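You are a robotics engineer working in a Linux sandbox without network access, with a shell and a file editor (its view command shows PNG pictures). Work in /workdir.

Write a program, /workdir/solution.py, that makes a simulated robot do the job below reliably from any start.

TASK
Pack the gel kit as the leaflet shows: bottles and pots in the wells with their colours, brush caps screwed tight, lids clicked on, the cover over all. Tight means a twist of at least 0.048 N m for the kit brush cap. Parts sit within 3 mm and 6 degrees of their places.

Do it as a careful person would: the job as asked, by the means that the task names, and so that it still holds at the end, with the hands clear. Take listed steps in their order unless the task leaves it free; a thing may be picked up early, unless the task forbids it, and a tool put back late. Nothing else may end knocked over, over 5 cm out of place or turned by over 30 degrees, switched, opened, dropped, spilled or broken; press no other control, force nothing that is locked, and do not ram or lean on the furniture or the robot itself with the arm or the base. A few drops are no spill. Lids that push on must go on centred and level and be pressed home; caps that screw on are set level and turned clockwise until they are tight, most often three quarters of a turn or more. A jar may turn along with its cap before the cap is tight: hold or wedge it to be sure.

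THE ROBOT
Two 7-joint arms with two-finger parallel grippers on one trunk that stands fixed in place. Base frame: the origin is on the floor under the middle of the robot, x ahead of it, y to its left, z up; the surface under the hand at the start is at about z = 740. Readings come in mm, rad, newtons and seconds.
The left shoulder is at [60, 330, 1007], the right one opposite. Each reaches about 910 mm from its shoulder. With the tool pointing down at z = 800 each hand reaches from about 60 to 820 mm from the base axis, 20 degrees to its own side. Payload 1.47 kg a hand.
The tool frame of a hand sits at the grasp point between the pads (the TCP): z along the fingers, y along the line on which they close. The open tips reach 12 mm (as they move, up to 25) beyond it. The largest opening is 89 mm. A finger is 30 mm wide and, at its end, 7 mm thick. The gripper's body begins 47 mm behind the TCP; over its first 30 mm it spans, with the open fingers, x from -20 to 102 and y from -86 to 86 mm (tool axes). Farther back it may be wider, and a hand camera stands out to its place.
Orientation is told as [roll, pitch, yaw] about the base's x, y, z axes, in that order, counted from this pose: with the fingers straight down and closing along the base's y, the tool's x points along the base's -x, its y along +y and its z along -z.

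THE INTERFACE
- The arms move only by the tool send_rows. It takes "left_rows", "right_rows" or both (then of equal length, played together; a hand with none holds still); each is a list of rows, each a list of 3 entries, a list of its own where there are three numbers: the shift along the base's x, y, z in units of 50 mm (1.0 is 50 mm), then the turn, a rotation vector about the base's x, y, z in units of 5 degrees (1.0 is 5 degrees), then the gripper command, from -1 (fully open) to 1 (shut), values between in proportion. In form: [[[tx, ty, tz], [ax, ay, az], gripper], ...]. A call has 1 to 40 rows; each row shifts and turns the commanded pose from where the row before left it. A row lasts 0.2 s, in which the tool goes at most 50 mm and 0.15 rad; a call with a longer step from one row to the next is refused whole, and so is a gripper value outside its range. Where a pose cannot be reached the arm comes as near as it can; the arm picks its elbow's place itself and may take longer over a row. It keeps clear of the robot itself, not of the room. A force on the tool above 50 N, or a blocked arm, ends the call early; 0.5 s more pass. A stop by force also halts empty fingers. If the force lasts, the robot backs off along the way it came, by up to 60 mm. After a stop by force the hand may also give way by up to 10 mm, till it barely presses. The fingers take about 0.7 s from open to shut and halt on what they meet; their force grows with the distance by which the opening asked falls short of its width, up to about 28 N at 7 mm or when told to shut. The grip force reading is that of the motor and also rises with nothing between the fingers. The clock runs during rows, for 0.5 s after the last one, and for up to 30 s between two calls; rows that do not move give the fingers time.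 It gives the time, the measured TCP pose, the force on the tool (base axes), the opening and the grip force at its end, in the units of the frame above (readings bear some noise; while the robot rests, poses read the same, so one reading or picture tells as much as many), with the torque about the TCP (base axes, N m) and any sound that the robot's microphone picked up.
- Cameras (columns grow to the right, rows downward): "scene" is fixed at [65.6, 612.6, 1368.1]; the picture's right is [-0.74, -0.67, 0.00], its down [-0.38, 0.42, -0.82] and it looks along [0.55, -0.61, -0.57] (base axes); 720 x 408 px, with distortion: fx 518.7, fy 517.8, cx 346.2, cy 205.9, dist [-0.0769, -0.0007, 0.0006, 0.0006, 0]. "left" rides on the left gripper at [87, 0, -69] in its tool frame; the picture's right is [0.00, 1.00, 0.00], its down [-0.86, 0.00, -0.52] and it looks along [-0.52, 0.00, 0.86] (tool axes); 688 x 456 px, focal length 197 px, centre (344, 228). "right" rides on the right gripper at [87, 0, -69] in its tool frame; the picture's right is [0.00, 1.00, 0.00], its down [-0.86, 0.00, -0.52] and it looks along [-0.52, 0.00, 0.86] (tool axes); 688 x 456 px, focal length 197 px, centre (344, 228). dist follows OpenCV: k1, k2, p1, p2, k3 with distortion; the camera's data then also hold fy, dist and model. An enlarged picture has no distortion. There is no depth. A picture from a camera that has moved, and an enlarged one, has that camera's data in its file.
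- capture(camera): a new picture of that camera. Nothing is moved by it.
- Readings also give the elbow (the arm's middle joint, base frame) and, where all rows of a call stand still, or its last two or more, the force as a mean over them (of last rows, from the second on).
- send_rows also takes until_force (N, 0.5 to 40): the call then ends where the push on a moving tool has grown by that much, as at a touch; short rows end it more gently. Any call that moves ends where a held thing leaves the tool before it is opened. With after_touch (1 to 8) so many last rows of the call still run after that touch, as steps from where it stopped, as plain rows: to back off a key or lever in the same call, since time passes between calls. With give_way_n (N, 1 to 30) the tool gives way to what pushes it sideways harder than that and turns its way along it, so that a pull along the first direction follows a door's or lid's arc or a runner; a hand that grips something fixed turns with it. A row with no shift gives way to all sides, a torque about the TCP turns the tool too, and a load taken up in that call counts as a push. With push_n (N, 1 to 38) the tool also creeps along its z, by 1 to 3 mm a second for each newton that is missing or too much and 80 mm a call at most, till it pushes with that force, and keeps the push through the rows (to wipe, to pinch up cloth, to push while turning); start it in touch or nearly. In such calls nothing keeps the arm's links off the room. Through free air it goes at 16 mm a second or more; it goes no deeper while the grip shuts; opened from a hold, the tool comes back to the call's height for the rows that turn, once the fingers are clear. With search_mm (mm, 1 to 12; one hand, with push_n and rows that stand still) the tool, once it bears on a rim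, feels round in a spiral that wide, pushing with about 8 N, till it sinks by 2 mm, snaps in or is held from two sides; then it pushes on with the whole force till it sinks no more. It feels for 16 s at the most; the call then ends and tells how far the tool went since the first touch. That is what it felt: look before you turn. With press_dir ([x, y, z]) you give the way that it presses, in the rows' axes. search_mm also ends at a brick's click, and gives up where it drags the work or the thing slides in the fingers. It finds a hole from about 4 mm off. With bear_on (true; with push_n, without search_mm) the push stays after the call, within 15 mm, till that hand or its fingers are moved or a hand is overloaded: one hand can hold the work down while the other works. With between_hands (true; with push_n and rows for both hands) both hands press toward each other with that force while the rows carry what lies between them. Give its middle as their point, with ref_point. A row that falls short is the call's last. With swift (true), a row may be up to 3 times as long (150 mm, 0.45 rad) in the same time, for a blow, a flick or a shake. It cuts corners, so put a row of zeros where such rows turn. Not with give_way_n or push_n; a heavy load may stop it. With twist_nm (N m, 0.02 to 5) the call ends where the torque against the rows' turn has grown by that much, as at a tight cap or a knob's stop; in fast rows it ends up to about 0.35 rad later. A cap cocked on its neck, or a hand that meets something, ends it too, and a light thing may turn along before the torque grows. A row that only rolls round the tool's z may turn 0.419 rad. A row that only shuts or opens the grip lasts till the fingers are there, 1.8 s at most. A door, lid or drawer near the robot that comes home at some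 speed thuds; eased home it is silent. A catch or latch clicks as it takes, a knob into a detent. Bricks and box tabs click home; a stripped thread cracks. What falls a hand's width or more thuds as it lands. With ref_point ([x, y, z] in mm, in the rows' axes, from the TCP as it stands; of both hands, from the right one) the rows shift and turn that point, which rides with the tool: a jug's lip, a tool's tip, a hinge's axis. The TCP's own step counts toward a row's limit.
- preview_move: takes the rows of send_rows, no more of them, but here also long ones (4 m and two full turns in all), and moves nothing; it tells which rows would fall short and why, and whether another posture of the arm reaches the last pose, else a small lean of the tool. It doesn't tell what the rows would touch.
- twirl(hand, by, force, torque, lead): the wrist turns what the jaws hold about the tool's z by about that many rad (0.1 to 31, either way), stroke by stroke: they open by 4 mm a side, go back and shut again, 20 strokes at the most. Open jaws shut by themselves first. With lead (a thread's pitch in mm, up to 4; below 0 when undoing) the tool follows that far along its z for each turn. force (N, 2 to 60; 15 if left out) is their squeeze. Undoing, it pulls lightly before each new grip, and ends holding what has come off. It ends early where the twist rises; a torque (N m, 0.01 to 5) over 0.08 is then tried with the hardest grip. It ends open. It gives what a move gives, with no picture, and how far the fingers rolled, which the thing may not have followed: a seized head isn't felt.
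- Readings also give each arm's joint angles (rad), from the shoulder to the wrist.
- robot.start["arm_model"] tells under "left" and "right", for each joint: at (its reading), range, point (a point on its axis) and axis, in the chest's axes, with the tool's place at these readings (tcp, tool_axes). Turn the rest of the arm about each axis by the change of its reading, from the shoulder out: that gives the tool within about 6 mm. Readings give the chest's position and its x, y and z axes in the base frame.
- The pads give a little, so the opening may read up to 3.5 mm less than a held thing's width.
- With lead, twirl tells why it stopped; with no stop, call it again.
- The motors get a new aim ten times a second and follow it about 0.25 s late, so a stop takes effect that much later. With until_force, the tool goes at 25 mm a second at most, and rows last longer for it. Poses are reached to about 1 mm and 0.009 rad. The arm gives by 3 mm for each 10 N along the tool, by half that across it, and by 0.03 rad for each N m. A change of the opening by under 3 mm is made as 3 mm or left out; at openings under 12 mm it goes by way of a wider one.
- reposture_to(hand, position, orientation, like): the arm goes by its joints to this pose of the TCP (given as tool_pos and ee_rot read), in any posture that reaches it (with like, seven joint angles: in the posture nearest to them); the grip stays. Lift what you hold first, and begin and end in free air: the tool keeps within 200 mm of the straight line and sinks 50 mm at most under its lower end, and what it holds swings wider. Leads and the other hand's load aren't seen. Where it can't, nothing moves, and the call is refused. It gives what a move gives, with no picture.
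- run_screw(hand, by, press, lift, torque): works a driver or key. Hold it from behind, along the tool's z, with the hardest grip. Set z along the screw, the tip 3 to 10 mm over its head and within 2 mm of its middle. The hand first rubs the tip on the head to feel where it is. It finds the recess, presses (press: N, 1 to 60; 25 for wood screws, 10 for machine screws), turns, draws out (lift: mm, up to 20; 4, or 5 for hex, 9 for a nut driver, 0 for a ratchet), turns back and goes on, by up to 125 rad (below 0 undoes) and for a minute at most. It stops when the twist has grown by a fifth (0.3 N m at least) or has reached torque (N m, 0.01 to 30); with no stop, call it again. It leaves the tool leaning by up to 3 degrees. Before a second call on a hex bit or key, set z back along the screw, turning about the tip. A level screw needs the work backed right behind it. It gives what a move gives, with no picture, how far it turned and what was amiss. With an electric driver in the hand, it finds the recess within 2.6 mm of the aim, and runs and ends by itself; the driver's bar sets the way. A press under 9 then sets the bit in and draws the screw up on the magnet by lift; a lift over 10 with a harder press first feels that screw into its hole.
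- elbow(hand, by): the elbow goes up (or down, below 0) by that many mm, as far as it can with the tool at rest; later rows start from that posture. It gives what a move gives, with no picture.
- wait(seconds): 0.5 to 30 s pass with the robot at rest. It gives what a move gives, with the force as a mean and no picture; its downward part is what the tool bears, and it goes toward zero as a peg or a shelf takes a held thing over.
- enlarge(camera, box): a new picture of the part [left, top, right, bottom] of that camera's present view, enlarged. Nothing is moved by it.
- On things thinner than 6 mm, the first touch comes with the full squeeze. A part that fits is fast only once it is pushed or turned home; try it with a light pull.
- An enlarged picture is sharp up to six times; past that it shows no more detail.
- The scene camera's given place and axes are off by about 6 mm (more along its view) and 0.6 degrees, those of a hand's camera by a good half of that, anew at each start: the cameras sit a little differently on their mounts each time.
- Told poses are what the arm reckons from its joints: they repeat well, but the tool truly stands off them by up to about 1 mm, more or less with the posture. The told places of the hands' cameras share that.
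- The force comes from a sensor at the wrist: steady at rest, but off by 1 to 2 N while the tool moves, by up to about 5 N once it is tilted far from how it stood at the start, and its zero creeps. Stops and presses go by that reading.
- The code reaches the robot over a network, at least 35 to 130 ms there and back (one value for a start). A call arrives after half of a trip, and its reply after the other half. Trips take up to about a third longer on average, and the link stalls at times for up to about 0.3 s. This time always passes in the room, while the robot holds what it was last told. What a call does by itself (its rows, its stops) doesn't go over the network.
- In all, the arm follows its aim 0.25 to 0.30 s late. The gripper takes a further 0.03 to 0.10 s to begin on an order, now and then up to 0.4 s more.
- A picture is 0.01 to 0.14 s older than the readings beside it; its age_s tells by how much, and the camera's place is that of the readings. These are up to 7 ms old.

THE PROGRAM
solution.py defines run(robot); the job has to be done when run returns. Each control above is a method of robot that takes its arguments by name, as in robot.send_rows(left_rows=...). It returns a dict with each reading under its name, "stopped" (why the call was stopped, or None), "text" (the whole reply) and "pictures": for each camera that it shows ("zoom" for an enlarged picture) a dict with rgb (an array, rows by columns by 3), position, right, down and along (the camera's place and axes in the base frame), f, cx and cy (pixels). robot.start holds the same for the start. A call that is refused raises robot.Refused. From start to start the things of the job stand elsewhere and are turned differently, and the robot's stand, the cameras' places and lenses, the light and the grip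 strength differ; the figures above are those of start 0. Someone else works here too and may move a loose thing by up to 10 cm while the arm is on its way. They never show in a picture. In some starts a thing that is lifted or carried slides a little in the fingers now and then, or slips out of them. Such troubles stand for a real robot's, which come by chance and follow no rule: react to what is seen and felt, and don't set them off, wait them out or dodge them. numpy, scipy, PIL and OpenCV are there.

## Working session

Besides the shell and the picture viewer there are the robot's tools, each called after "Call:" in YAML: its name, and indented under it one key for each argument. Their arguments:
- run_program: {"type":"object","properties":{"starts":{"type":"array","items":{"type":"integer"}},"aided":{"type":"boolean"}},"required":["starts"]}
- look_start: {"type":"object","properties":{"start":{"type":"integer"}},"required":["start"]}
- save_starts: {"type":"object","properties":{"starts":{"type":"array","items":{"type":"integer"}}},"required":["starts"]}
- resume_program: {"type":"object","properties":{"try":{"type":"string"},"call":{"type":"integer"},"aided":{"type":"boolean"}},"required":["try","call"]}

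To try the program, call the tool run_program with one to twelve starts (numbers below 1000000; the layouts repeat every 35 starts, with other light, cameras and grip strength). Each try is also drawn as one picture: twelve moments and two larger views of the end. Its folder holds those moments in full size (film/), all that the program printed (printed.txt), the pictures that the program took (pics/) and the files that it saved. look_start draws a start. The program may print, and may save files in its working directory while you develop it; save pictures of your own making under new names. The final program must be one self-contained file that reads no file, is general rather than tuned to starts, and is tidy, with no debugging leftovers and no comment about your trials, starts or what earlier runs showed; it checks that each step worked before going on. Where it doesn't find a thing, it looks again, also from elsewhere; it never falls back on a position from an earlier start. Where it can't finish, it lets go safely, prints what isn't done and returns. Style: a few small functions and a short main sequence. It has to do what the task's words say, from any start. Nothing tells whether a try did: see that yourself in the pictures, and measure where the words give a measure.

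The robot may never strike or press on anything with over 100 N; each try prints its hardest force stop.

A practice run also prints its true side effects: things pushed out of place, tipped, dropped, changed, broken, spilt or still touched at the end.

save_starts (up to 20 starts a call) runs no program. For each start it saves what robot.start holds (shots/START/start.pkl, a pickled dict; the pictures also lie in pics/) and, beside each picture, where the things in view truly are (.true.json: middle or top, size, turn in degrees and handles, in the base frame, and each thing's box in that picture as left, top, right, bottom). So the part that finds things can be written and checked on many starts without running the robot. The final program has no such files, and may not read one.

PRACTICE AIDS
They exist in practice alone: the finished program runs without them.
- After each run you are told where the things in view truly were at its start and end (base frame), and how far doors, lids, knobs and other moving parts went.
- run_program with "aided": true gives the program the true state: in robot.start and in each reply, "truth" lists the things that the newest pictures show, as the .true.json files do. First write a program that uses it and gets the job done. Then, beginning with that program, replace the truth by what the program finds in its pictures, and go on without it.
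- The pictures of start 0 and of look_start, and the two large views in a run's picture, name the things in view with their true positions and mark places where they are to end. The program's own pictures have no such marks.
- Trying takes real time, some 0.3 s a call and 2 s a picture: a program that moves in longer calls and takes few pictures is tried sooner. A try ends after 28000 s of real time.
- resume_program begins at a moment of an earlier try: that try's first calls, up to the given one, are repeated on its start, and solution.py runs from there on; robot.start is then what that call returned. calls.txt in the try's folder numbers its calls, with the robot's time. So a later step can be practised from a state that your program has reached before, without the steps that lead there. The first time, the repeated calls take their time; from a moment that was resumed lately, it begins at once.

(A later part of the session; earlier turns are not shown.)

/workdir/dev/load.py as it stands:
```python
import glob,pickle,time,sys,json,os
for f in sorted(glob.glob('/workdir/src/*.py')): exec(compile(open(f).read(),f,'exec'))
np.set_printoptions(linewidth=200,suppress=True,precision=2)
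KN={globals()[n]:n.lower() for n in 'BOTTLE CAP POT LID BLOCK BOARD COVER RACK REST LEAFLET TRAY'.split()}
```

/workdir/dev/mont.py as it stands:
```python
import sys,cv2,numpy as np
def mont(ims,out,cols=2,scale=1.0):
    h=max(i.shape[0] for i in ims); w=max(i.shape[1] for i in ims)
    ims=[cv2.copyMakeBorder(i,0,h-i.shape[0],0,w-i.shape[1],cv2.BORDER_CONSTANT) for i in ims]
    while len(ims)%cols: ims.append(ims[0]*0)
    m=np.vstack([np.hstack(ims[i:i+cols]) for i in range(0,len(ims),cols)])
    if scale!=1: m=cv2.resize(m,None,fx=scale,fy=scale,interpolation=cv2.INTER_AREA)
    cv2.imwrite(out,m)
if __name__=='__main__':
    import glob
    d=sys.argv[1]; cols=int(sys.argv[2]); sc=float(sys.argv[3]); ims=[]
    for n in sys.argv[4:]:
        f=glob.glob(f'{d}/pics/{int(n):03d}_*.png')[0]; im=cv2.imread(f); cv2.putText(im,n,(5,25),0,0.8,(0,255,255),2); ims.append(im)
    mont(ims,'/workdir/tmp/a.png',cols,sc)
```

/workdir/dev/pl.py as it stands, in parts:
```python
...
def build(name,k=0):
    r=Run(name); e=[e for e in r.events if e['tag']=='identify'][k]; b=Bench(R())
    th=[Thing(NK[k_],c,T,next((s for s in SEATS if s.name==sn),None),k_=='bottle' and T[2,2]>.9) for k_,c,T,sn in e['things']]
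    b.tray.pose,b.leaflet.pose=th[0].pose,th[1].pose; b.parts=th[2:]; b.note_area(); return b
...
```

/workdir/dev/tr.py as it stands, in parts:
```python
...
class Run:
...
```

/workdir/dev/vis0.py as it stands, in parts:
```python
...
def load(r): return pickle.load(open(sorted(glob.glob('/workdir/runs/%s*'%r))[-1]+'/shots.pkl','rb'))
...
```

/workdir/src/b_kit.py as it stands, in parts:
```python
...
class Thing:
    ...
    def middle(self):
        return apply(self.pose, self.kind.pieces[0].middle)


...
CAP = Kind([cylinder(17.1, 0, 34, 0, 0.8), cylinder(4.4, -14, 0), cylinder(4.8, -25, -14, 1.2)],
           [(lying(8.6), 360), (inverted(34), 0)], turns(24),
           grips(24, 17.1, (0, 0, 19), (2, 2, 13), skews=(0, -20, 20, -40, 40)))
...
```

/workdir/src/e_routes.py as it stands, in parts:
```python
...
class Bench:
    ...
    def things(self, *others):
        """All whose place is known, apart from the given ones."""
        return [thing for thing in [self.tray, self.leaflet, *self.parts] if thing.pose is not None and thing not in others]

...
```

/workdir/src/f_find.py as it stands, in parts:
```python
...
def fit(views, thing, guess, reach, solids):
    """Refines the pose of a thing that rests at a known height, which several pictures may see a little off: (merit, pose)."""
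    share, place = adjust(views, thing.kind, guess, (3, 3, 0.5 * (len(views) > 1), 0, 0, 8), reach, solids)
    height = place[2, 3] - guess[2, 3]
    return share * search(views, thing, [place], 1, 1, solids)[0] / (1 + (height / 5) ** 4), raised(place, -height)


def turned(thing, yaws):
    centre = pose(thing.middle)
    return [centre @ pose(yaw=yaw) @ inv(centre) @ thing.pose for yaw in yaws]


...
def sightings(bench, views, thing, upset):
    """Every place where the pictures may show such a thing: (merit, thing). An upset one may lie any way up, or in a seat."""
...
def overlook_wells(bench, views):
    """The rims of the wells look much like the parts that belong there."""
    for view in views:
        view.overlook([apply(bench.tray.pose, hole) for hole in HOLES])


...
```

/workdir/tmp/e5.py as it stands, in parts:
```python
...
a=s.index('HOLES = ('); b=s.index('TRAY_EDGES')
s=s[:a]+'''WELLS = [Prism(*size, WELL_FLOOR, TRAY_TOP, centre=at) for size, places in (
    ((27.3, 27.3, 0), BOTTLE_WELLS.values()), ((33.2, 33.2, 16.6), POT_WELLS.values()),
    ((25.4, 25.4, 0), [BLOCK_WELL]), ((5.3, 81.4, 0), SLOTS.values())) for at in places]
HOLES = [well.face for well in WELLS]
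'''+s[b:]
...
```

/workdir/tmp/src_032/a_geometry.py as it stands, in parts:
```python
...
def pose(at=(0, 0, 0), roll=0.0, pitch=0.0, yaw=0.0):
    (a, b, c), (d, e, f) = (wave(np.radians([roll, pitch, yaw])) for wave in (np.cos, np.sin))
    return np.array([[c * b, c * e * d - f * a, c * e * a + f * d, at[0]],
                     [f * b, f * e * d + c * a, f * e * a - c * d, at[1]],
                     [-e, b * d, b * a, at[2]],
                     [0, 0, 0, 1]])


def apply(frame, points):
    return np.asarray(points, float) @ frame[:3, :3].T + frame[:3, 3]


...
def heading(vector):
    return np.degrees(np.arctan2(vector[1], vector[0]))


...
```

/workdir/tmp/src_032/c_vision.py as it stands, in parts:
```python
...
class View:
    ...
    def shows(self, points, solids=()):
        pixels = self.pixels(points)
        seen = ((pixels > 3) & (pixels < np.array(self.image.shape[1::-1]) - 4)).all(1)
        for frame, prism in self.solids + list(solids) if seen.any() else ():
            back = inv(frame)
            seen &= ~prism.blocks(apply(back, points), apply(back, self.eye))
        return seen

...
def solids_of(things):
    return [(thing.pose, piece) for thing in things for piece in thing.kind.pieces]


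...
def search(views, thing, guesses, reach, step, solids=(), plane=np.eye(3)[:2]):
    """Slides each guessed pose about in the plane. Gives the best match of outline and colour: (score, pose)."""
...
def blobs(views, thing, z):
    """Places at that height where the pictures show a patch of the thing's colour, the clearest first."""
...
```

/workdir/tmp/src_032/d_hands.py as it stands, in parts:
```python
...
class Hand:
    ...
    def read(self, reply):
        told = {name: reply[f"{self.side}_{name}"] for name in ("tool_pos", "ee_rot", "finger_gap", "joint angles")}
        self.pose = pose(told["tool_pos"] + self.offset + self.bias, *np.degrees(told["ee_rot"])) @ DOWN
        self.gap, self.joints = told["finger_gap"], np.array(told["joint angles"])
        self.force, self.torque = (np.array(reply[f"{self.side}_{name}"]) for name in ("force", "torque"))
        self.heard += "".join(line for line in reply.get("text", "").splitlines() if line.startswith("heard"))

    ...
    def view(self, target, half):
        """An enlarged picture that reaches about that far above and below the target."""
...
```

Call:
run_program:
  starts: [43,31,30,26,38,44,58,41]
  aided: true

```text
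start 43: the program ran to its end; ended at 1574 s after 975 calls; force stops 0; side effects: none; picture: runs/033_start43/film.png
truly, at the start (base frame, mm): red kit bottle middle [627.0, -52.0, 760.0], turned 42.0 degrees; pink kit bottle middle [623.0, 33.0, 760.0], turned -98.0 degrees; purple kit bottle middle [544.0, 155.0, 760.0], turned -55.0 degrees; teal kit bottle middle [615.0, 166.0, 760.0], turned 82.0 degrees; gold glitter pot middle [603.0, -441.0, 755.0], turned -30.0 degrees; silver glitter pot middle [749.0, -334.0, 755.0], turned 16.0 degrees; blue glitter pot middle [858.0, -18.0, 755.0], turned -54.0 degrees; buffing block middle [613.0, -153.0, 768.0], turned 70.0 degrees; mini emery board middle [558.0, 17.0, 757.0], turned -91.0 degrees; mini emery board middle [557.0, -87.0, 757.0], turned -91.0 degrees; clear kit cover middle [743.0, 197.0, 786.0], turned -105.0 degrees; kit brush cap middle [565.0, -311.0, 749.0], turned -156.0 degrees; kit brush cap middle [731.0, -233.0, 749.0], turned -70.0 degrees; kit brush cap middle [863.0, -136.0, 749.0], turned 100.0 degrees; kit brush cap middle [914.0, -361.0, 749.0], turned -39.0 degrees; pot lid middle [598.0, -222.0, 745.0], turned -108.0 degrees
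truly, at the end (base frame, mm): red kit bottle middle [771.0, 22.0, 772.0], turned -90.0 degrees; pink kit bottle middle [770.0, -26.0, 772.0], turned -90.0 degrees; purple kit bottle middle [770.0, -74.0, 772.0], turned -90.0 degrees; teal kit bottle middle [771.0, -122.0, 772.0], turned -90.0 degrees; gold glitter pot middle [724.0, 22.0, 767.0], turned -49.0 degrees; silver glitter pot middle [725.0, -26.0, 767.0], turned 15.0 degrees; blue glitter pot middle [724.0, -74.0, 767.0], turned -70.0 degrees; buffing block middle [725.0, -122.0, 779.0], turned 90.0 degrees; mini emery board middle [683.0, -97.0, 765.0], turned -90.0 degrees; mini emery board middle [683.0, -2.0, 765.0], turned -90.0 degrees; clear kit cover middle [731.0, -51.0, 798.0], turned -90.0 degrees; kit brush cap middle [771.0, 22.0, 787.0], turned 15.0 degrees; kit brush cap middle [770.0, -74.0, 787.0], turned 77.0 degrees; kit brush cap middle [771.0, -122.0, 787.0], turned 71.0 degrees; kit brush cap middle [770.0, -26.0, 787.0], turned 22.0 degrees; pot lid middle [725.0, -26.0, 781.0], turned 161.0 degrees
red bottle: a part is not where it was seen
red bottle: a part is not where it was seen
red bottle: a part is not where it was seen
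The kit is packed.
clock 1574 wall 1640 cpu 147 calls 975

start 31: the program ran to its end; ended at 1403 s after 885 calls; force stops 0; side effects: none; picture: runs/033_start31/film.png
truly, at the start (base frame, mm): red kit bottle middle [574.0, 493.0, 760.0], turned -53.0 degrees; pink kit bottle middle [509.0, 370.0, 760.0], turned -121.0 degrees; purple kit bottle middle [399.0, 45.0, 760.0], turned -121.0 degrees; teal kit bottle middle [436.0, 303.0, 760.0], turned 141.0 degrees; gold glitter pot middle [548.0, -108.0, 755.0], turned 19.0 degrees; silver glitter pot middle [606.0, -390.0, 755.0], turned -76.0 degrees; blue glitter pot middle [478.0, -379.0, 755.0], turned -50.0 degrees; buffing block middle [477.0, -84.0, 768.0], turned 79.0 degrees; mini emery board middle [480.0, 154.0, 757.0], turned -96.0 degrees; mini emery board middle [469.0, 50.0, 757.0], turned -96.0 degrees; clear kit cover middle [793.0, 370.0, 786.0], turned 168.0 degrees; kit brush cap middle [528.0, -176.0, 749.0], turned -123.0 degrees; kit brush cap middle [431.0, -163.0, 749.0], turned 159.0 degrees; kit brush cap middle [747.0, -338.0, 749.0], turned -89.0 degrees; kit brush cap middle [874.0, -346.0, 749.0], turned -1.0 degrees; pot lid middle [765.0, -81.0, 745.0], turned -16.0 degrees
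truly, at the end (base frame, mm): red kit bottle middle [671.0, 122.0, 772.0], turned -90.0 degrees; pink kit bottle middle [671.0, 73.0, 772.0], turned -90.0 degrees; purple kit bottle middle [671.0, 25.0, 772.0], turned -90.0 degrees; teal kit bottle middle [671.0, -23.0, 772.0], turned -90.0 degrees; gold glitter pot middle [624.0, 122.0, 767.0], turned 49.0 degrees; silver glitter pot middle [624.0, 74.0, 767.0], turned -3.0 degrees; blue glitter pot middle [624.0, 26.0, 767.0], turned -111.0 degrees; buffing block middle [624.0, -23.0, 779.0], turned 90.0 degrees; mini emery board middle [583.0, 3.0, 765.0], turned -90.0 degrees; mini emery board middle [582.0, 97.0, 765.0], turned -90.0 degrees; clear kit cover middle [631.0, 49.0, 798.0], turned 90.0 degrees; kit brush cap middle [671.0, 73.0, 787.0], turned 46.0 degrees; kit brush cap middle [671.0, 122.0, 787.0], turned 65.0 degrees; kit brush cap middle [671.0, 25.0, 787.0], turned 97.0 degrees; kit brush cap middle [671.0, -23.0, 787.0], turned 9.0 degrees; pot lid middle [624.0, 122.0, 781.0], turned 18.0 degrees
silver pot: the arm can't get there
The kit is packed.
clock 1403 wall 1490 cpu 84 calls 885

start 30: the program ran to its end; ended at 1550 s after 939 calls; force stops 0; side effects: none; picture: runs/033_start30/film.png
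truly, at the start (base frame, mm): red kit bottle middle [424.0, 70.0, 760.0], turned -45.0 degrees; pink kit bottle middle [588.0, 102.0, 760.0], turned 39.0 degrees; purple kit bottle middle [679.0, -12.0, 760.0], turned 131.0 degrees; teal kit bottle middle [399.0, 179.0, 760.0], turned 148.0 degrees; gold glitter pot middle [575.0, -193.0, 755.0], turned -95.0 degrees; silver glitter pot middle [536.0, -243.0, 755.0], turned 92.0 degrees; blue glitter pot middle [337.0, -255.0, 755.0], turned 23.0 degrees; buffing block middle [386.0, -411.0, 768.0], turned 14.0 degrees; mini emery board middle [341.0, 20.0, 757.0], turned -94.0 degrees; mini emery board middle [334.0, -84.0, 757.0], turned -94.0 degrees; clear kit cover middle [602.0, 286.0, 786.0], turned -98.0 degrees; kit brush cap middle [422.0, -55.0, 749.0], turned 143.0 degrees; kit brush cap middle [492.0, -242.0, 749.0], turned 180.0 degrees; kit brush cap middle [422.0, -106.0, 749.0], turned 159.0 degrees; kit brush cap middle [679.0, -176.0, 749.0], turned 160.0 degrees; pot lid middle [744.0, -294.0, 745.0], turned 178.0 degrees
truly, at the end (base frame, mm): red kit bottle middle [570.0, 22.0, 772.0], turned -90.0 degrees; pink kit bottle middle [570.0, -26.0, 772.0], turned -90.0 degrees; purple kit bottle middle [570.0, -74.0, 772.0], turned -91.0 degrees; teal kit bottle middle [570.0, -122.0, 772.0], turned -90.0 degrees; gold glitter pot middle [524.0, 23.0, 767.0], turned -108.0 degrees; silver glitter pot middle [524.0, -26.0, 767.0], turned 74.0 degrees; blue glitter pot middle [524.0, -74.0, 767.0], turned 7.0 degrees; buffing block middle [525.0, -122.0, 779.0], turned 0.0 degrees; mini emery board middle [483.0, -96.0, 765.0], turned 90.0 degrees; mini emery board middle [483.0, -4.0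, 765.0], turned -90.0 degrees; clear kit cover middle [531.0, -50.0, 798.0], turned 90.0 degrees; kit brush cap middle [570.0, 22.0, 787.0], turned 48.0 degrees; kit brush cap middle [570.0, -26.0, 787.0], turned 52.0 degrees; kit brush cap middle [570.0, -74.0, 787.0], turned -23.0 degrees; kit brush cap middle [570.0, -122.0, 787.0], turned 69.0 degrees; pot lid middle [524.0, -26.0, 781.0], turned -147.0 degrees
teal bottle: a part is not where it was seen
cap on the purple bottle: the part slipped out of the fingers
right emery board: the part slipped out of the fingers
right emery board: the part slipped out of the fingers
The kit is packed.
clock 1550 wall 1648 cpu 159 calls 939

start 26: the program ran to its end; ended at 1166 s after 739 calls; force stops 0; side effects: none; picture: runs/033_start26/film.png
truly, at the start (base frame, mm): red kit bottle middle [513.0, 374.0, 760.0], turned -177.0 degrees; pink kit bottle middle [710.0, 176.0, 760.0], turned 48.0 degrees; purple kit bottle middle [476.0, 237.0, 760.0], turned -123.0 degrees; teal kit bottle middle [599.0, 209.0, 760.0], turned 36.0 degrees; gold glitter pot middle [457.0, -163.0, 755.0], turned 156.0 degrees; silver glitter pot middle [570.0, -96.0, 755.0], turned 49.0 degrees; blue glitter pot middle [703.0, -23.0, 755.0], turned 116.0 degrees; buffing block middle [559.0, -330.0, 768.0], turned -108.0 degrees; mini emery board middle [438.0, 135.0, 757.0], turned -101.0 degrees; mini emery board middle [419.0, 33.0, 757.0], turned -101.0 degrees; clear kit cover middle [677.0, 398.0, 786.0], turned 173.0 degrees; kit brush cap middle [601.0, -228.0, 749.0], turned 2.0 degrees; kit brush cap middle [714.0, 93.0, 749.0], turned 165.0 degrees; kit brush cap middle [776.0, -254.0, 749.0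], turned -104.0 degrees; kit brush cap middle [787.0, -21.0, 748.0], turned 64.0 degrees; pot lid middle [397.0, -66.0, 745.0], turned 12.0 degrees
truly, at the end (base frame, mm): red kit bottle middle [621.0, 122.0, 772.0], turned -90.0 degrees; pink kit bottle middle [620.0, 74.0, 772.0], turned -91.0 degrees; purple kit bottle middle [621.0, 26.0, 772.0], turned -90.0 degrees; teal kit bottle middle [620.0, -22.0, 772.0], turned -90.0 degrees; gold glitter pot middle [575.0, 122.0, 767.0], turned 140.0 degrees; silver glitter pot middle [574.0, 74.0, 767.0], turned 24.0 degrees; blue glitter pot middle [574.0, 26.0, 767.0], turned 101.0 degrees; buffing block middle [574.0, -22.0, 779.0], turned -90.0 degrees; mini emery board middle [532.0, 3.0, 765.0], turned -90.0 degrees; mini emery board middle [532.0, 98.0, 765.0], turned -90.0 degrees; clear kit cover middle [581.0, 50.0, 798.0], turned 90.0 degrees; kit brush cap middle [621.0, 122.0, 787.0], turned 55.0 degrees; kit brush cap middle [621.0, 26.0, 787.0], turned 33.0 degrees; kit brush cap middle [620.0, -22.0, 787.0], turned 134.0 degrees; kit brush cap middle [620.0, 74.0, 787.0], turned 156.0 degrees; pot lid middle [575.0, 122.0, 781.0], turned 58.0 degrees
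cap on the teal bottle: a part is not where it was seen
The kit is packed.
clock 1166 wall 1257 cpu 80 calls 739

start 38: the program ran to its end; ended at 2105 s after 1251 calls; force stops 0; side effects: none; picture: runs/033_start38/film.png
truly, at the start (base frame, mm): red kit bottle middle [456.0, 102.0, 760.0], turned 27.0 degrees; pink kit bottle middle [571.0, 313.0, 760.0], turned 42.0 degrees; purple kit bottle middle [845.0, 232.0, 760.0], turned -175.0 degrees; teal kit bottle middle [781.0, 52.0, 760.0], turned 164.0 degrees; gold glitter pot middle [640.0, -435.0, 755.0], turned -167.0 degrees; silver glitter pot middle [579.0, 2.0, 755.0], turned 88.0 degrees; blue glitter pot middle [671.0, -243.0, 755.0], turned 39.0 degrees; buffing block middle [684.0, -185.0, 768.0], turned 93.0 degrees; mini emery board middle [515.0, 82.0, 757.0], turned -90.0 degrees; mini emery board middle [515.0, -22.0, 757.0], turned -90.0 degrees; clear kit cover middle [756.0, 393.0, 786.0], turned 176.0 degrees; kit brush cap middle [525.0, -297.0, 749.0], turned 166.0 degrees; kit brush cap middle [601.0, -225.0, 749.0], turned 139.0 degrees; kit brush cap middle [825.0, -33.0, 749.0], turned -54.0 degrees; kit brush cap middle [838.0, -151.0, 749.0], turned -95.0 degrees; pot lid middle [830.0, -245.0, 745.0], turned -70.0 degrees
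truly, at the end (base frame, mm): red kit bottle middle [721.0, 72.0, 772.0], turned -91.0 degrees; pink kit bottle middle [721.0, 24.0, 772.0], turned -91.0 degrees; purple kit bottle middle [721.0, -24.0, 772.0], turned -90.0 degrees; teal kit bottle middle [720.0, -72.0, 772.0], turned -90.0 degrees; gold glitter pot middle [675.0, 72.0, 767.0], turned -138.0 degrees; silver glitter pot middle [675.0, 24.0, 767.0], turned 106.0 degrees; blue glitter pot middle [674.0, -24.0, 767.0], turned -143.0 degrees; buffing block middle [675.0, -72.0, 779.0], turned 0.0 degrees; mini emery board middle [633.0, 47.0, 765.0], turned -90.0 degrees; mini emery board middle [632.0, -46.0, 765.0], turned -90.0 degrees; clear kit cover middle [680.0, 0.0, 798.0], turned 90.0 degrees; kit brush cap middle [721.0, 72.0, 787.0], turned 90.0 degrees; kit brush cap middle [720.0, -72.0, 787.0], turned 7.0 degrees; kit brush cap middle [721.0, -24.0, 787.0], turned -33.0 degrees; kit brush cap middle [721.0, 24.0, 787.0], turned -61.0 degrees; pot lid middle [674.0, -24.0, 781.0], turned -98.0 degrees
cap on the pink bottle: the arm can't get there
cap on the pink bottle: the part slipped out of the fingers
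cap on the teal bottle: the part slipped out of the fingers
cap on the teal bottle: the fingers did not close on the part
cap on the teal bottle: the fingers did not close on the part
blue pot: the arm can't get there
The kit is packed.
clock 2105 wall 2205 cpu 322 calls 1251

start 44: the program ran to its end; ended at 1246 s after 751 calls; force stops 0; side effects: none; picture: runs/033_start44/film.png
truly, at the start (base frame, mm): red kit bottle middle [552.0, 364.0, 760.0], turned 82.0 degrees; pink kit bottle middle [534.0, 273.0, 760.0], turned 55.0 degrees; purple kit bottle middle [472.0, 252.0, 760.0], turned 63.0 degrees; teal kit bottle middle [566.0, 459.0, 760.0], turned -35.0 degrees; gold glitter pot middle [509.0, -279.0, 755.0], turned 111.0 degrees; silver glitter pot middle [607.0, -322.0, 755.0], turned -44.0 degrees; blue glitter pot middle [725.0, -405.0, 755.0], turned 81.0 degrees; buffing block middle [478.0, 101.0, 768.0], turned -143.0 degrees; mini emery board middle [543.0, 163.0, 757.0], turned -86.0 degrees; mini emery board middle [549.0, 60.0, 757.0], turned -86.0 degrees; clear kit cover middle [671.0, 281.0, 786.0], turned 90.0 degrees; kit brush cap middle [831.0, -51.0, 749.0], turned -23.0 degrees; kit brush cap middle [517.0, -177.0, 749.0], turned -102.0 degrees; kit brush cap middle [752.0, -93.0, 749.0], turned -102.0 degrees; kit brush cap middle [682.0, -206.0, 749.0], turned -126.0 degrees; pot lid middle [549.0, -104.0, 745.0], turned -130.0 degrees
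truly, at the end (base frame, mm): red kit bottle middle [720.0, 122.0, 772.0], turned -90.0 degrees; pink kit bottle middle [720.0, 74.0, 772.0], turned -90.0 degrees; purple kit bottle middle [721.0, 26.0, 772.0], turned -90.0 degrees; teal kit bottle middle [720.0, -22.0, 772.0], turned -90.0 degrees; gold glitter pot middle [674.0, 122.0, 767.0], turned 169.0 degrees; silver glitter pot middle [675.0, 74.0, 767.0], turned -45.0 degrees; blue glitter pot middle [675.0, 26.0, 767.0], turned 78.0 degrees; buffing block middle [675.0, -22.0, 779.0], turned -90.0 degrees; mini emery board middle [633.0, 2.0, 765.0], turned -90.0 degrees; mini emery board middle [633.0, 97.0, 765.0], turned -90.0 degrees; clear kit cover middle [681.0, 50.0, 798.0], turned 90.0 degrees; kit brush cap middle [720.0, -22.0, 787.0], turned 39.0 degrees; kit brush cap middle [720.0, 122.0, 787.0], turned 37.0 degrees; kit brush cap middle [721.0, 26.0, 787.0], turned 82.0 degrees; kit brush cap middle [720.0, 74.0, 787.0], turned 53.0 degrees; pot lid middle [675.0, 74.0, 781.0], turned -134.0 degrees
The kit is packed.
clock 1246 wall 1332 cpu 92 calls 751

start 58: the program ran to its end; ended at 1507 s after 913 calls; force stops 0; side effects: none; picture: runs/033_start58/film.png
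truly, at the start (base frame, mm): red kit bottle middle [498.0, 263.0, 760.0], turned -49.0 degrees; pink kit bottle middle [588.0, 195.0, 760.0], turned -63.0 degrees; purple kit bottle middle [803.0, 83.0, 760.0], turned 66.0 degrees; teal kit bottle middle [640.0, 271.0, 760.0], turned -88.0 degrees; gold glitter pot middle [590.0, -312.0, 755.0], turned -79.0 degrees; silver glitter pot middle [486.0, -139.0, 755.0], turned 98.0 degrees; blue glitter pot middle [674.0, -210.0, 755.0], turned -82.0 degrees; buffing block middle [583.0, -87.0, 768.0], turned -117.0 degrees; mini emery board middle [507.0, 111.0, 757.0], turned -88.0 degrees; mini emery board middle [511.0, 8.0, 757.0], turned -88.0 degrees; clear kit cover middle [638.0, 449.0, 786.0], turned 99.0 degrees; kit brush cap middle [584.0, -9.0, 749.0], turned 156.0 degrees; kit brush cap middle [828.0, 5.0, 749.0], turned -151.0 degrees; kit brush cap middle [839.0, -215.0, 749.0], turned 24.0 degrees; kit brush cap middle [636.0, -122.0, 749.0], turned -160.0 degrees; pot lid middle [738.0, 188.0, 745.0], turned -173.0 degrees
truly, at the end (base frame, mm): red kit bottle middle [721.0, 122.0, 772.0], turned -90.0 degrees; pink kit bottle middle [721.0, 74.0, 772.0], turned -90.0 degrees; purple kit bottle middle [720.0, 26.0, 772.0], turned -90.0 degrees; teal kit bottle middle [721.0, -22.0, 772.0], turned -90.0 degrees; gold glitter pot middle [675.0, 122.0, 767.0], turned -108.0 degrees; silver glitter pot middle [674.0, 75.0, 767.0], turned 146.0 degrees; blue glitter pot middle [675.0, 26.0, 767.0], turned -97.0 degrees; buffing block middle [675.0, -22.0, 779.0], turned 180.0 degrees; mini emery board middle [633.0, 97.0, 765.0], turned -90.0 degrees; mini emery board middle [633.0, 3.0, 765.0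], turned -90.0 degrees; clear kit cover middle [680.0, 50.0, 798.0], turned -90.0 degrees; kit brush cap middle [721.0, 74.0, 787.0], turned 51.0 degrees; kit brush cap middle [721.0, -22.0, 787.0], turned 36.0 degrees; kit brush cap middle [721.0, 122.0, 787.0], turned 38.0 degrees; kit brush cap middle [720.0, 26.0, 787.0], turned 84.0 degrees; pot lid middle [675.0, 122.0, 781.0], turned -98.0 degrees
lid on the blue pot: the arm can't get there
left emery board: the part slipped out of the fingers
The kit is packed.
clock 1507 wall 1558 cpu 122 calls 913

start 41: the program ran to its end; ended at 1306 s after 753 calls; force stops 0; side effects: none; picture: runs/033_start41/film.png
truly, at the start (base frame, mm): red kit bottle middle [551.0, 429.0, 760.0], turned 68.0 degrees; pink kit bottle middle [471.0, 436.0, 760.0], turned 22.0 degrees; purple kit bottle middle [744.0, 8.0, 760.0], turned -29.0 degrees; teal kit bottle middle [519.0, 80.0, 760.0], turned -29.0 degrees; gold glitter pot middle [525.0, -59.0, 755.0], turned 31.0 degrees; silver glitter pot middle [490.0, -201.0, 755.0], turned 137.0 degrees; blue glitter pot middle [498.0, -404.0, 755.0], turned -79.0 degrees; buffing block middle [488.0, -114.0, 768.0], turned 38.0 degrees; mini emery board middle [465.0, 82.0, 757.0], turned -90.0 degrees; mini emery board middle [465.0, -22.0, 757.0], turned -90.0 degrees; clear kit cover middle [615.0, 256.0, 786.0], turned -72.0 degrees; kit brush cap middle [904.0, -225.0, 749.0], turned 43.0 degrees; kit brush cap middle [664.0, -166.0, 749.0], turned 4.0 degrees; kit brush cap middle [548.0, -267.0, 749.0], turned 159.0 degrees; kit brush cap middle [780.0, -177.0, 749.0], turned 159.0 degrees; pot lid middle [468.0, -323.0, 745.0], turned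 -138.0 degrees
truly, at the end (base frame, mm): red kit bottle middle [671.0, 72.0, 772.0], turned -90.0 degrees; pink kit bottle middle [671.0, 24.0, 772.0], turned -91.0 degrees; purple kit bottle middle [670.0, -24.0, 772.0], turned -90.0 degrees; teal kit bottle middle [671.0, -72.0, 772.0], turned -90.0 degrees; gold glitter pot middle [624.0, 72.0, 767.0], turned 45.0 degrees; silver glitter pot middle [624.0, 24.0, 767.0], turned 125.0 degrees; blue glitter pot middle [624.0, -24.0, 767.0], turned -60.0 degrees; buffing block middle [625.0, -72.0, 779.0], turned 0.0 degrees; mini emery board middle [583.0, 47.0, 765.0], turned -90.0 degrees; mini emery board middle [582.0, -47.0, 765.0], turned -90.0 degrees; clear kit cover middle [630.0, 0.0, 798.0], turned -90.0 degrees; kit brush cap middle [671.0, -72.0, 787.0], turned 46.0 degrees; kit brush cap middle [671.0, 24.0, 787.0], turned 50.0 degrees; kit brush cap middle [671.0, 72.0, 787.0], turned 130.0 degrees; kit brush cap middle [670.0, -24.0, 787.0], turned -17.0 degrees; pot lid middle [624.0, 72.0, 781.0], turned -137.0 degrees
The kit is packed.
clock 1306 wall 1381 cpu 99 calls 753
```

```bash
cd /workdir; cat > dev/sb2.sh <<'EOF'
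#!/bin/bash
# sb2.sh RUN nbefore : context of each first-level setback
awk -v n=${2:-4} -v w=${W:-230} '!/^adjust|^refind|^    |^pick $|^put $/{sub(/ T \([^)]*\)/,""); a[++k]=substr($0,1,w); if($0~/^plan_for/)p=a[k]; if($0~/^!!/ && a[k-1]!~/^!!|^set_down/ && $0!~/can.t be put/ && $0!~/slipped/){print "-----"; print p; for(i=k-n;i<=k;i++) print a[i]}}' /workdir/runs/$1/log.txt
EOF
chmod +x dev/sb2.sh; dev/sb2.sh 033_start43 3; dev/sb2.sh 033_start31 2; dev/sb2.sh 033_start38 3; dev/sb2.sh 033_start58 2
```

```text
-----
plan_for blue pot 8.4 right grasp (846.1 -18.1 771.1) (-0 45 179) open 44 hold (-14.0 0.0 30.0) -> spot (658.8 -297.2 740.0) y0.0 t0.0 3.9s
  #86 t146 r 11 (846.8 -18.3 827.4) (0.1 44.9 179.3) F (0.3 0.1 0.9) gap 88.9 q (-37 26 54)
  #87 t147 r 1 (846.7 -18.4 826.8) (0.1 44.8 179.3) F (-0.4 -0.5 0.2) gap 44.5 q (-37 26 54)
  #88 view r (846.46 -18.36 826.91) (0.1 44.8 179.2) bend 0.43 slack 18
!! confirm: a part is not where it was seen
-----
plan_for white cap 22.0 right grasp (911.3 -355.8 771.5) (0 45 191) open 73 hold (3.4 -0.0 35.8) -> spot (660.8 -312.3 748.6) y150.0 t90.0 2.9s
  #136 t217 r 10 (912.6 -355.7 826.9) (-0.2 44.9 -169.3) F (0.1 -0.7 0.0) gap 88.9 q (5 17 -25)
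  #137 t219 r 1 (911.8 -355.8 825.5) (-0.2 45.0 -169.3) F (-0.2 -0.7 -0.1) gap 72.9 q (5 17 -25)
  #138 view r (911.79 -355.37 825.88) (-0.2 45.0 190.6) bend 0.31 slack 19
!! confirm: a part is not where it was seen
-----
plan_for white cap 23.0 right grasp (911.5 -355.2 771.5) (0 45 190) open 73 hold (3.4 -0.0 35.8) -> spot (575.6 130.5 748.6) y-90.0 t90.0 2.9s
  #205 t323 r 14 (911.5 -355.2 826.7) (0.3 45.1 -169.1) F (0.0 -0.7 0.1) gap 41.0 q (-43 21 -0)
  #206 t324 r 1 (912.3 -354.5 826.9) (0.3 45.0 -169.1) F (0.2 -0.6 0.1) gap 73.7 q (-43 21 -1)
  #207 view r (912.08 -354.36 826.76) (0.3 45.1 190.8) bend 0.30 slack 19
!! confirm: a part is not where it was seen
-----
plan_for silver pot 4.6 right grasp (607.1 -390.7 783.0) (-0 -0 180) open 44 hold (-0.0 -0.0 43.0) -> silver pot 0.7s
  #549 t934 r 2 (607.0 -389.5 838.8) (0.0 0.0 180.0) F (-0.4 -1.0 -0.1) gap 31.7 q (-40 59 20)
  #550 preview right right hand would fall short: row 18, 19 (row 18: joint 1 at its end (1 is at the shoulder); short by 26.0 mm and 0.0 rad; another posture of the arm reaches the last pose)
!! travel: the arm can't get there
-----
plan_for silver pot 4.6 right grasp (607.1 -390.7 783.0) (-0 -0 180) open 44 hold (-0.0 -0.0 43.0) -> silver pot 0.7s
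  #561 view r (452.17 -202.23 835.68) (0.1 0.2 195.0) bend 0.63 slack 305
confirm silver pot (452.0 -201.8 740.0) y15.3 t0.0 | truth silver glitter pot err (0.0 0.2 0.0) yaw -61.0 tilt 0
!! deliver: the arm can't get there
-----
plan_for white cap 10.4 right grasp (585.1 -244.5 770.7) (-0 50 229) open 29 hold (2.2 -0.0 37.0) -> cap on the pink bottle 0.2s
  #269 t448 r 1 (583.8 -244.8 771.6) (-0.2 50.0 -131.2) F (0.6 -0.2 -0.2) gap 16.8 q (46 -12 -118)
  #270 t449 r 2 (583.7 -244.3 826.6) (-0.3 50.0 -131.2) F (0.8 -0.5 -0.1) gap 16.8 q (49 -4 -111)
  #271 preview right right hand would fall short: row 21 (row 21: joint 1 at its end (1 is at the shoulder); short by 4.0 mm and 0.035 rad; another posture of the arm reaches the last pose)
!! travel: the arm can't get there
-----
plan_for white cap 10.4 right grasp (585.1 -244.5 770.7) (-0 50 229) open 29 hold (2.2 -0.0 37.0) -> cap on the pink bottle 0.2s
!! put: the part can't be put there as it is held
!! put: the part can't be put there as it is held
  #272 preview right right hand would fall short: row 13, 14, 15, 16, 17, 18, 19, 20, 21, 22 (row 13: joint 1 at its end (1 is at the shoulder); short by 17.0 mm and 0.052 rad; another posture of the arm reaches the last pose)
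!! travel: the arm can't get there
-----
plan_for white cap 10.4 right grasp (585.1 -244.5 770.7) (-0 50 229) open 29 hold (2.2 -0.0 37.0) -> cap on the pink bottle 0.2s
!! travel: the arm can't get there
!! put: the arm can't get there
  #273 preview right right hand would fall short: row 14, 15, 16, 17, 18, 19, 20, 22 (row 14: joint 1 at its end (1 is at the shoulder); short by 18.0 mm and 0.035 rad; another posture of the arm reaches the last pose)
!! travel: the arm can't get there
-----
plan_for white cap 10.4 right grasp (585.1 -244.5 770.7) (-0 50 229) open 29 hold (2.2 -0.0 37.0) -> cap on the pink bottle 0.2s
!! travel: the arm can't get there
!! put: the arm can't get there
  #274 preview right right hand would fall short: row 16, 17, 18, 19, 20, 23 (row 16: joint 1 at its end (1 is at the shoulder); short by 15.0 mm and 0.017 rad; another posture of the arm reaches the last pose)
!! travel: the arm can't get there
-----
plan_for white cap 10.4 right grasp (585.1 -244.5 770.7) (-0 50 229) open 29 hold (2.2 -0.0 37.0) -> cap on the pink bottle 0.2s
!! travel: the arm can't get there
!! put: the arm can't get there
  #275 preview right right hand would fall short: row 18, 19, 20 (row 18: joint 1 at its end (1 is at the shoulder); short by 8.0 mm and 0.0 rad; another posture of the arm reaches the last pose)
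!! travel: the arm can't get there
-----
plan_for white cap 10.4 right grasp (585.1 -244.5 770.7) (-0 50 229) open 29 hold (2.2 -0.0 37.0) -> cap on the pink bottle 0.2s
  #285 t464 r 2 (521.8 210.8 823.9) (-0.1 49.9 -90.2) F (0.7 -0.4 0.3) gap 26.0 q (-44 16 -35)
  #286 view r (523.02 211.13 824.37) (0.1 49.9 270.0) bend 0.58 slack 132
confirm white cap (524.7 240.3 748.6) y-90.2 t90.0 | truth kit brush cap err (1.8 -0.2 0.7) yaw 180.0 tilt 90
!! deliver: the arm can't get there
-----
plan_for white cap 19.4 left grasp (570.1 121.0 772.5) (0 -30 239) open 73 hold (-14.5 -0.0 35.9) -> cap on the teal bottle 13.3s
  #587 t1019 l 1 (569.0 120.6 828.4) (-0.1 -29.9 -121.1) F (0.1 -0.9 0.2) gap 72.9 q (50 74 43)
  #588 t1022 l 14 u (569.2 121.1 773.0) (-0.1 -29.9 -121.2) F (0.0 -1.2 0.3) gap 72.9 q (53 70 39)
  #589 t1024 l 1 (571.0 121.7 776.7) (0.2 -29.9 -121.2) F (1.7 -0.5 4.6) gap 8.7 q (53 70 39)
!! pick: the fingers did not close on the part
-----
plan_for white cap 19.5 left grasp (567.3 98.5 772.0) (0 -20 225) open 73 hold (-13.9 0.0 29.9) -> cap on the teal bottle 12.2s
  #666 t1192 l 1 (567.1 98.9 827.2) (0.3 -20.1 -135.4) F (0.3 -0.2 0.3) gap 72.9 q (-1 60 65)
  #667 t1195 l 14 u (567.3 98.1 773.1) (0.3 -20.1 -135.5) F (0.5 -0.1 0.2) gap 72.9 q (-3 54 64)
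  #668 t1197 l 1 (570.1 97.0 781.1) (0.8 -19.6 -135.5) F (0.4 -0.6 13.0) gap 12.9 q (-2 54 65)
!! pick: the fingers did not close on the part
-----
plan_for blue pot 3.6 right grasp (671.2 -242.6 783.0) (-0 -0 180) open 44 hold (0.0 0.0 43.0) -> blue pot 0.8s
  #841 t1510 r 1 (671.1 -242.3 783.4) (0.0 -0.1 -179.2) F (0.5 -1.7 0.0) gap 31.5 q (-49 63 34)
  #842 t1511 r 2 (670.6 -242.0 837.9) (0.0 0.1 -179.2) F (0.0 -1.7 -0.1) gap 31.5 q (-46 67 33)
  #843 preview right right hand would fall short: row 10 (row 10: joint 1 at its end (1 is at the shoulder); short by 12.0 mm and 0.0 rad; another posture of the arm reaches the last pose)
!! travel: the arm can't get there
-----
plan_for black lid 11.3 right grasp (914.9 -261.8 770.4) (-0 50 210) open 46 hold (-17.8 -0.0 26.0) -> lid on the blue pot 0.6s
  #649 t1116 r 2 (914.4 -262.0 825.3) (0.1 49.9 -149.5) F (0.8 -1.0 -0.6) gap 34.4 q (-30 24 -33)
  #650 preview right right hand would fall short: row 15, 16, 17 (row 15: joint 1 at its end (1 is at the shoulder); short by 14.0 mm and 0.052 rad; another posture of the arm reaches the last pose)
!! travel: the arm can't get there
-----
plan_for black lid 11.3 right grasp (914.9 -261.8 770.4) (-0 50 210) open 46 hold (-17.8 -0.0 26.0) -> lid on the blue pot 0.6s
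  #661 view r (507.77 -171.32 823.17) (0.2 50.0 165.1) bend 0.56 slack 374
confirm black lid (516.0 -173.1 740.0) y-44.0 t0.0 | no truth near
!! deliver: the arm can't get there
```

```bash
cd /workdir; grep -A2 -E "#(88|138|207) view" runs/033_start43/log.txt | grep refind; python dev/tr.py 033_start43 3 0.65 88 138 207; python - <<'EOF'
import pickle,numpy as np
s=pickle.load(open('shots/0/start.pkl','rb'))
for side in('left','right'): print(side,np.round(s['arm_model'][side]['range'],2).tolist())
EOF
for r in runs/0[23]*; do [ -f $r/log.txt ] && awk -v r=${r#runs/} '/^plan_for white cap/{if(p)print r,p,res; p=""; res=""; if($0~/open (73|51)/){match($0,/\) \([^)]*\) open [0-9]+/); p=substr($0,RSTART+2,RLENGTH-2) (($0~/spot/)?" spot":" direct")}} p&&/^check_hold/&&res!~/err/{match($0,/err \([^)]*\)/); res=res" "(($0~/SLID/)?"SLID ":"") substr($0,RSTART,RLENGTH)} p&&/^!! (pick|insert|confirm|put)/&&res!~/!!/{res=res" "$0} /^deliver ====/{if(p)print r,p,res; p=""; res=""}' $r/log.txt; done | sort -k6,6 | cut -c1-150
```

```text
refind pot 0.00 moved (-6.60 12.46 0.00) (0.0 -0.0 0.2) 0.1s
refind cap 0.24 moved (0.39 0.96 0.00) (-0.0 0.0 -0.4) 0.1s
refind cap 0.24 moved (0.07 0.38 0.00) (-0.0 0.0 0.0) 0.1s
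left [[-3.05, 3.05], [-2.02, 2.06], [-3.05, 3.05], [-0.05, 3.16], [-3.05, 3.05], [-1.66, 3.11], [-3.05, 3.05]]
right [[-3.05, 3.05], [-2.02, 2.06], [-3.05, 3.05], [-0.05, 3.16], [-3.05, 3.05], [-1.66, 3.11], [-3.05, 3.05]]
022_start11 (-0 -20 228) open 51 direct  err (1.0 -0.5 -0.4)
022_start3 (-0 55 236) open 51 direct  err (0.7 0.4 0.7)
023_start4 (-0 30 153) open 51 spot  !! pick: the part slipped out of the fingers (injected)
023_start5 (0 40 260) open 51 spot  SLID err (1.2 -1.1 0.5)
023_start6 (-0 55 153) open 51 spot  err (0.6 -0.5 0.5)
029_start21 (0 -20 283) open 51 direct  err (0.2 -0.5 3.6)
030_start23 (0 30 127) open 51 spot  err (0.9 -0.5 0.9)
030_start25 (0 -20 316) open 51 direct  !! confirm: a part is not where it was seen
032_start28 (-0 -30 301) open 51 direct  err (-0.2 -0.2 2.3)
033_start38 (-0 50 236) open 51 direct  err (0.8 0.6 1.2)
033_start41 (-0 60 154) open 51 spot  err (0.9 0.6 2.6)
033_start58 (0 35 134) open 51 spot  SLID err (0.8 0.3 -0.4)
023_start5 (-0 55 129) open 73 direct  !! put: the part slipped out of the fingers (injected)
023_start6 (-0 -20 134) open 73 direct  err (1.0 -2.4 2.8)
029_start23 (-0 35 149) open 73 spot  err (3.7 -0.2 3.1)
030_start23 (-0 35 149) open 73 spot  !! pick: the fingers did not close on the part
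032_start31 (-0 55 230) open 73 direct  err (1.0 0.2 10.8) !! insert: the part does not go in
033_start31 (0 55 130) open 73 spot  SLID err (2.1 1.1 -0.3)
033_start38 (-5 -0 203) open 73 spot  SLID err (-0.9 0.3 -2.6)
033_start38 (0 -20 225) open 73 direct  !! pick: the fingers did not close on the part
033_start38 (0 -30 238) open 73 direct  !! pick: the part slipped out of the fingers
033_start38 (0 -30 239) open 73 direct  !! pick: the fingers did not close on the part
033_start41 (-0 -20 134) open 73 direct  err (-1.2 -0.4 0.3)
033_start43 (0 45 190) open 73 spot  !! confirm: a part is not where it was seen
033_start43 (0 45 190) open 73 spot  err (-1.5 0.4 2.3)
033_start43 (0 45 191) open 73 spot  !! confirm: a part is not where it was seen
```

View /workdir/tmp/a.png

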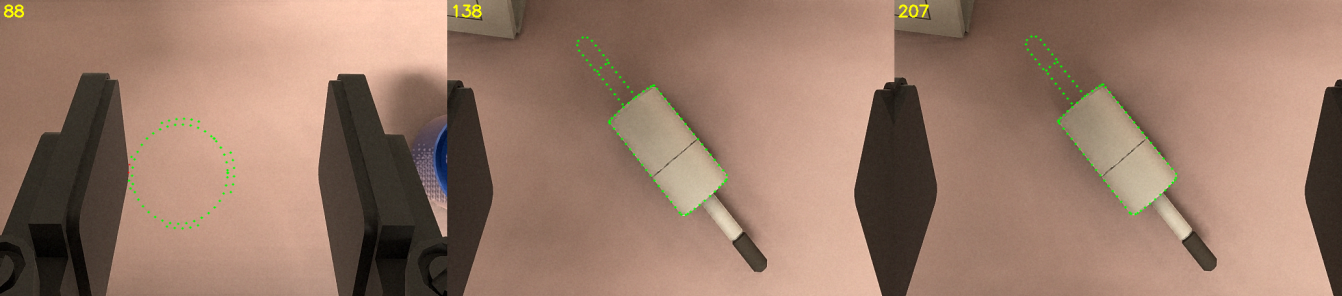

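```bash
cd /workdir; grep -n -E "white cap \(9|^inspect|^survey|^first_survey" runs/033_start43/log.txt | cut -c1-220 | head -30
```

```text
64:first_survey missing []
83:    0.30 white cap (931.9 -339.4 748.6) y-129.1 t90.0 | truth kit brush cap err (15.1 18.1 -0.3) yaw -39.0 tilt 90
104:survey 
137:inspect [131, 134] blue pot from (852.6 -97.5 740.0) y0.5 t0.0: 0.32 (852.5 -97.8 740.0) y1.0 t0.0 | truth blue glitter pot err (-0.5 0.2 0.0) yaw -55.0 tilt 0
138:survey missing []
156:    0.30 white cap (931.9 -339.4 748.6) y-129.1 t90.0 | truth kit brush cap err (15.1 18.1 -0.3) yaw -39.0 tilt 90
172:survey 
205:inspect [181, 184] white cap from (932.0 -339.3 748.6) y-129.2 t90.0: 0.25 (932.2 -339.0 748.6) y-129.5 t90.0 | truth kit brush cap err (15.4 18.5 -0.3) yaw -39.0 tilt 90
206:survey missing []
226:    0.25 white cap (932.2 -339.0 748.6) y-129.5 t90.0 | truth kit brush cap err (15.4 18.5 -0.3) yaw -39.0 tilt 90
271:survey 
304:inspect [251, 254] white cap from (912.5 -366.7 748.6) y56.8 t90.0: 0.57 (910.4 -365.3 748.6) y50.5 t90.0 | truth kit brush cap err (-0.8 -0.8 -0.3) yaw -39.0 tilt 90
305:survey missing []
325:    0.57 white cap (910.4 -365.3 748.6) y50.5 t90.0 | truth kit brush cap err (-0.8 -0.8 -0.3) yaw -39.0 tilt 90
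333:confirm white cap (910.7 -364.8 748.6) y50.5 t90.0 | truth kit brush cap err (-0.5 -0.2 -0.3) yaw -39.0 tilt 90
```

```bash
cd /workdir; cat dev/sv.py | head -30; cat > tmp/q.py <<'EOF'
import sys
sys.argv=['x']
exec(open('/workdir/dev/pl.py').read())
r=Run('033_start43'); b=build('033_start43'); b.parts=[]
e=[e for e in r.events if e['tag']=='identify'][0]
for ids in (e['views'],[181,184]):
    V=[r.view(i) for i in ids]; overlook_wells(b,V)
    for m,t in sightings(b,V,Thing(CAP,'white'),False):
        if norm(t.middle[:2]-[921,-352])<40:
            near=[v for v in V if v.shows(t.middle[None])[0]]
            print(ids[0],[v.id for v in near],'%.2f'%m,t.pose[:3,3],heading(t.pose[:,2]).round(1),[(round(x[0],2),x[1][:2,3],heading(x[1][:,2]).round(1)) for x in [fit(near,t,g,3,solids_of(b.things())) for g in turned(t,(0,180))]])
EOF
python tmp/q.py
```

```text
# offline first survey: sv.py RUN...
exec(open('/workdir/dev/pl.py').read())
TN={'bottle':'kit bottle','cap':'brush cap','pot':'glitter pot','lid':'pot lid','block':'buffing','board':'emery','cover':'cover'}
def centre(t): return apply(t.pose,(t.kind.skin.min(0)+t.kind.skin.max(0))/2)
def true_err(t,truth):
    c=[x for x in truth if TN.get(KN[t.kind],'?') in x['name'] and (t.kind not in(BOTTLE,POT) or t.colour in x['name'])]
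    return min([norm(centre(t)-x['centre']) for x in c],default=99)
if sys.argv[0].endswith('sv.py'):
  for name in sys.argv[1:]:
    r=Run(name); e=[e for e in r.events if e['tag']=='identify'][0]; b=build(name); b.parts=[]; t0=time.time()
    views=[r.view(i) for i in e['views']]; truth=[t for i in e['views'] for t in r.meta[i]['truth'] or []]
    found=[f for sort in missing(b) for f in sightings(b,views,Thing(*sort),False)]
    identify(b,found,0.05); M={t:m for m,t in found}; out=[]
    for sort in Counter((p.kind,p.colour) for p in b.parts):
        ps=[p for p in b.parts if (p.kind,p.colour)==sort]; false=max([m for m,t in found if (t.kind,t.colour)==sort and is_free(b,t)],default=0)
        out.append('%s%s %s/%.0f'%(sort[1][:3] if sort[0] in(BOTTLE,POT) else '',KN[sort[0]][:3],','.join('%.0f%s'%(100*M[p],'' if true_err(p,truth)<5 or p.kind in(LID,RACK,REST) else '!') for p in ps),100*false))
    print(name,'%.0fs'%(time.time()-t0),*sorted(out,key=lambda s:s.split()[0][-3:]),'MISSING' if missing(b) else '',sep=' | ',flush=True)
47 [69, 72, 75] 0.30 [ 931.91 -339.4   748.6 ] -129.1 [(np.float64(0.3), array([ 932.03, -339.5 ]), np.float64(-129.7)), (np.float64(0.5), array([ 910.52, -365.44]), np.float64(50.4))]
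181 [181, 184] 0.25 [ 932.17 -338.99  748.6 ] -129.5 [(np.float64(0.25), array([ 932.17, -339.  ]), np.float64(-129.6)), (np.float64(0.61), array([ 910.6 , -365.11]), np.float64(50.5))]
```

```bash
cd /workdir; cat >> tmp/q.py <<'EOF'
th=Thing(CAP,'white'); V=[r.view(i) for i in (181,184)]; overlook_wells(b,V)
for place in blobs(V,th,748.6):
    if norm(place[:2]-[921,-352])<40:
        st=CAP.stances[0][0]; mid=apply(st,CAP.pieces[0].middle); print(CAP.size)
        sc=[(search(V,th,[pose(place,yaw=y)@pose(-mid)@st],12.5,2.5),y) for y in np.arange(0,360,300/CAP.size)]
        print(place,[(round(s[0],2),round(y)) for s,y in sc]); s,y=max(sc,key=lambda x:x[0][0]); print(s[1][:3,3],y)
EOF
python tmp/q.py | sed 's/np.float64//g' | tail -4
```

```text
181 [181, 184] 0.25 [ 932.17 -338.99  748.6 ] -129.5 [((0.25), array([ 932.17, -339.  ]), (-129.6)), ((0.61), array([ 910.6 , -365.11]), (50.5))]
20.86156753458378
[ 922.16 -351.96  748.6 ] [((0.11), 0), ((0.17), 14), ((0.22), 29), ((0.37), 43), ((0.41), 58), ((0.28), 72), ((0.16), 86), ((0.12), 101), ((0.12), 115), ((0.1), 129), ((0.11), 144), ((0.1), 158), ((0.11), 173), ((0.12), 187), ((0.19), 201), ((0.26), 216), ((0.32), 230), ((0.31), 244), ((0.21), 259), ((0.15), 273), ((0.1), 288), ((0.1), 302), ((0.1), 316), ((0.11), 331), ((0.11), 345), ((0.11), 360)]
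[ 913.03 -366.3   748.6 ] 57.52204372996757
```

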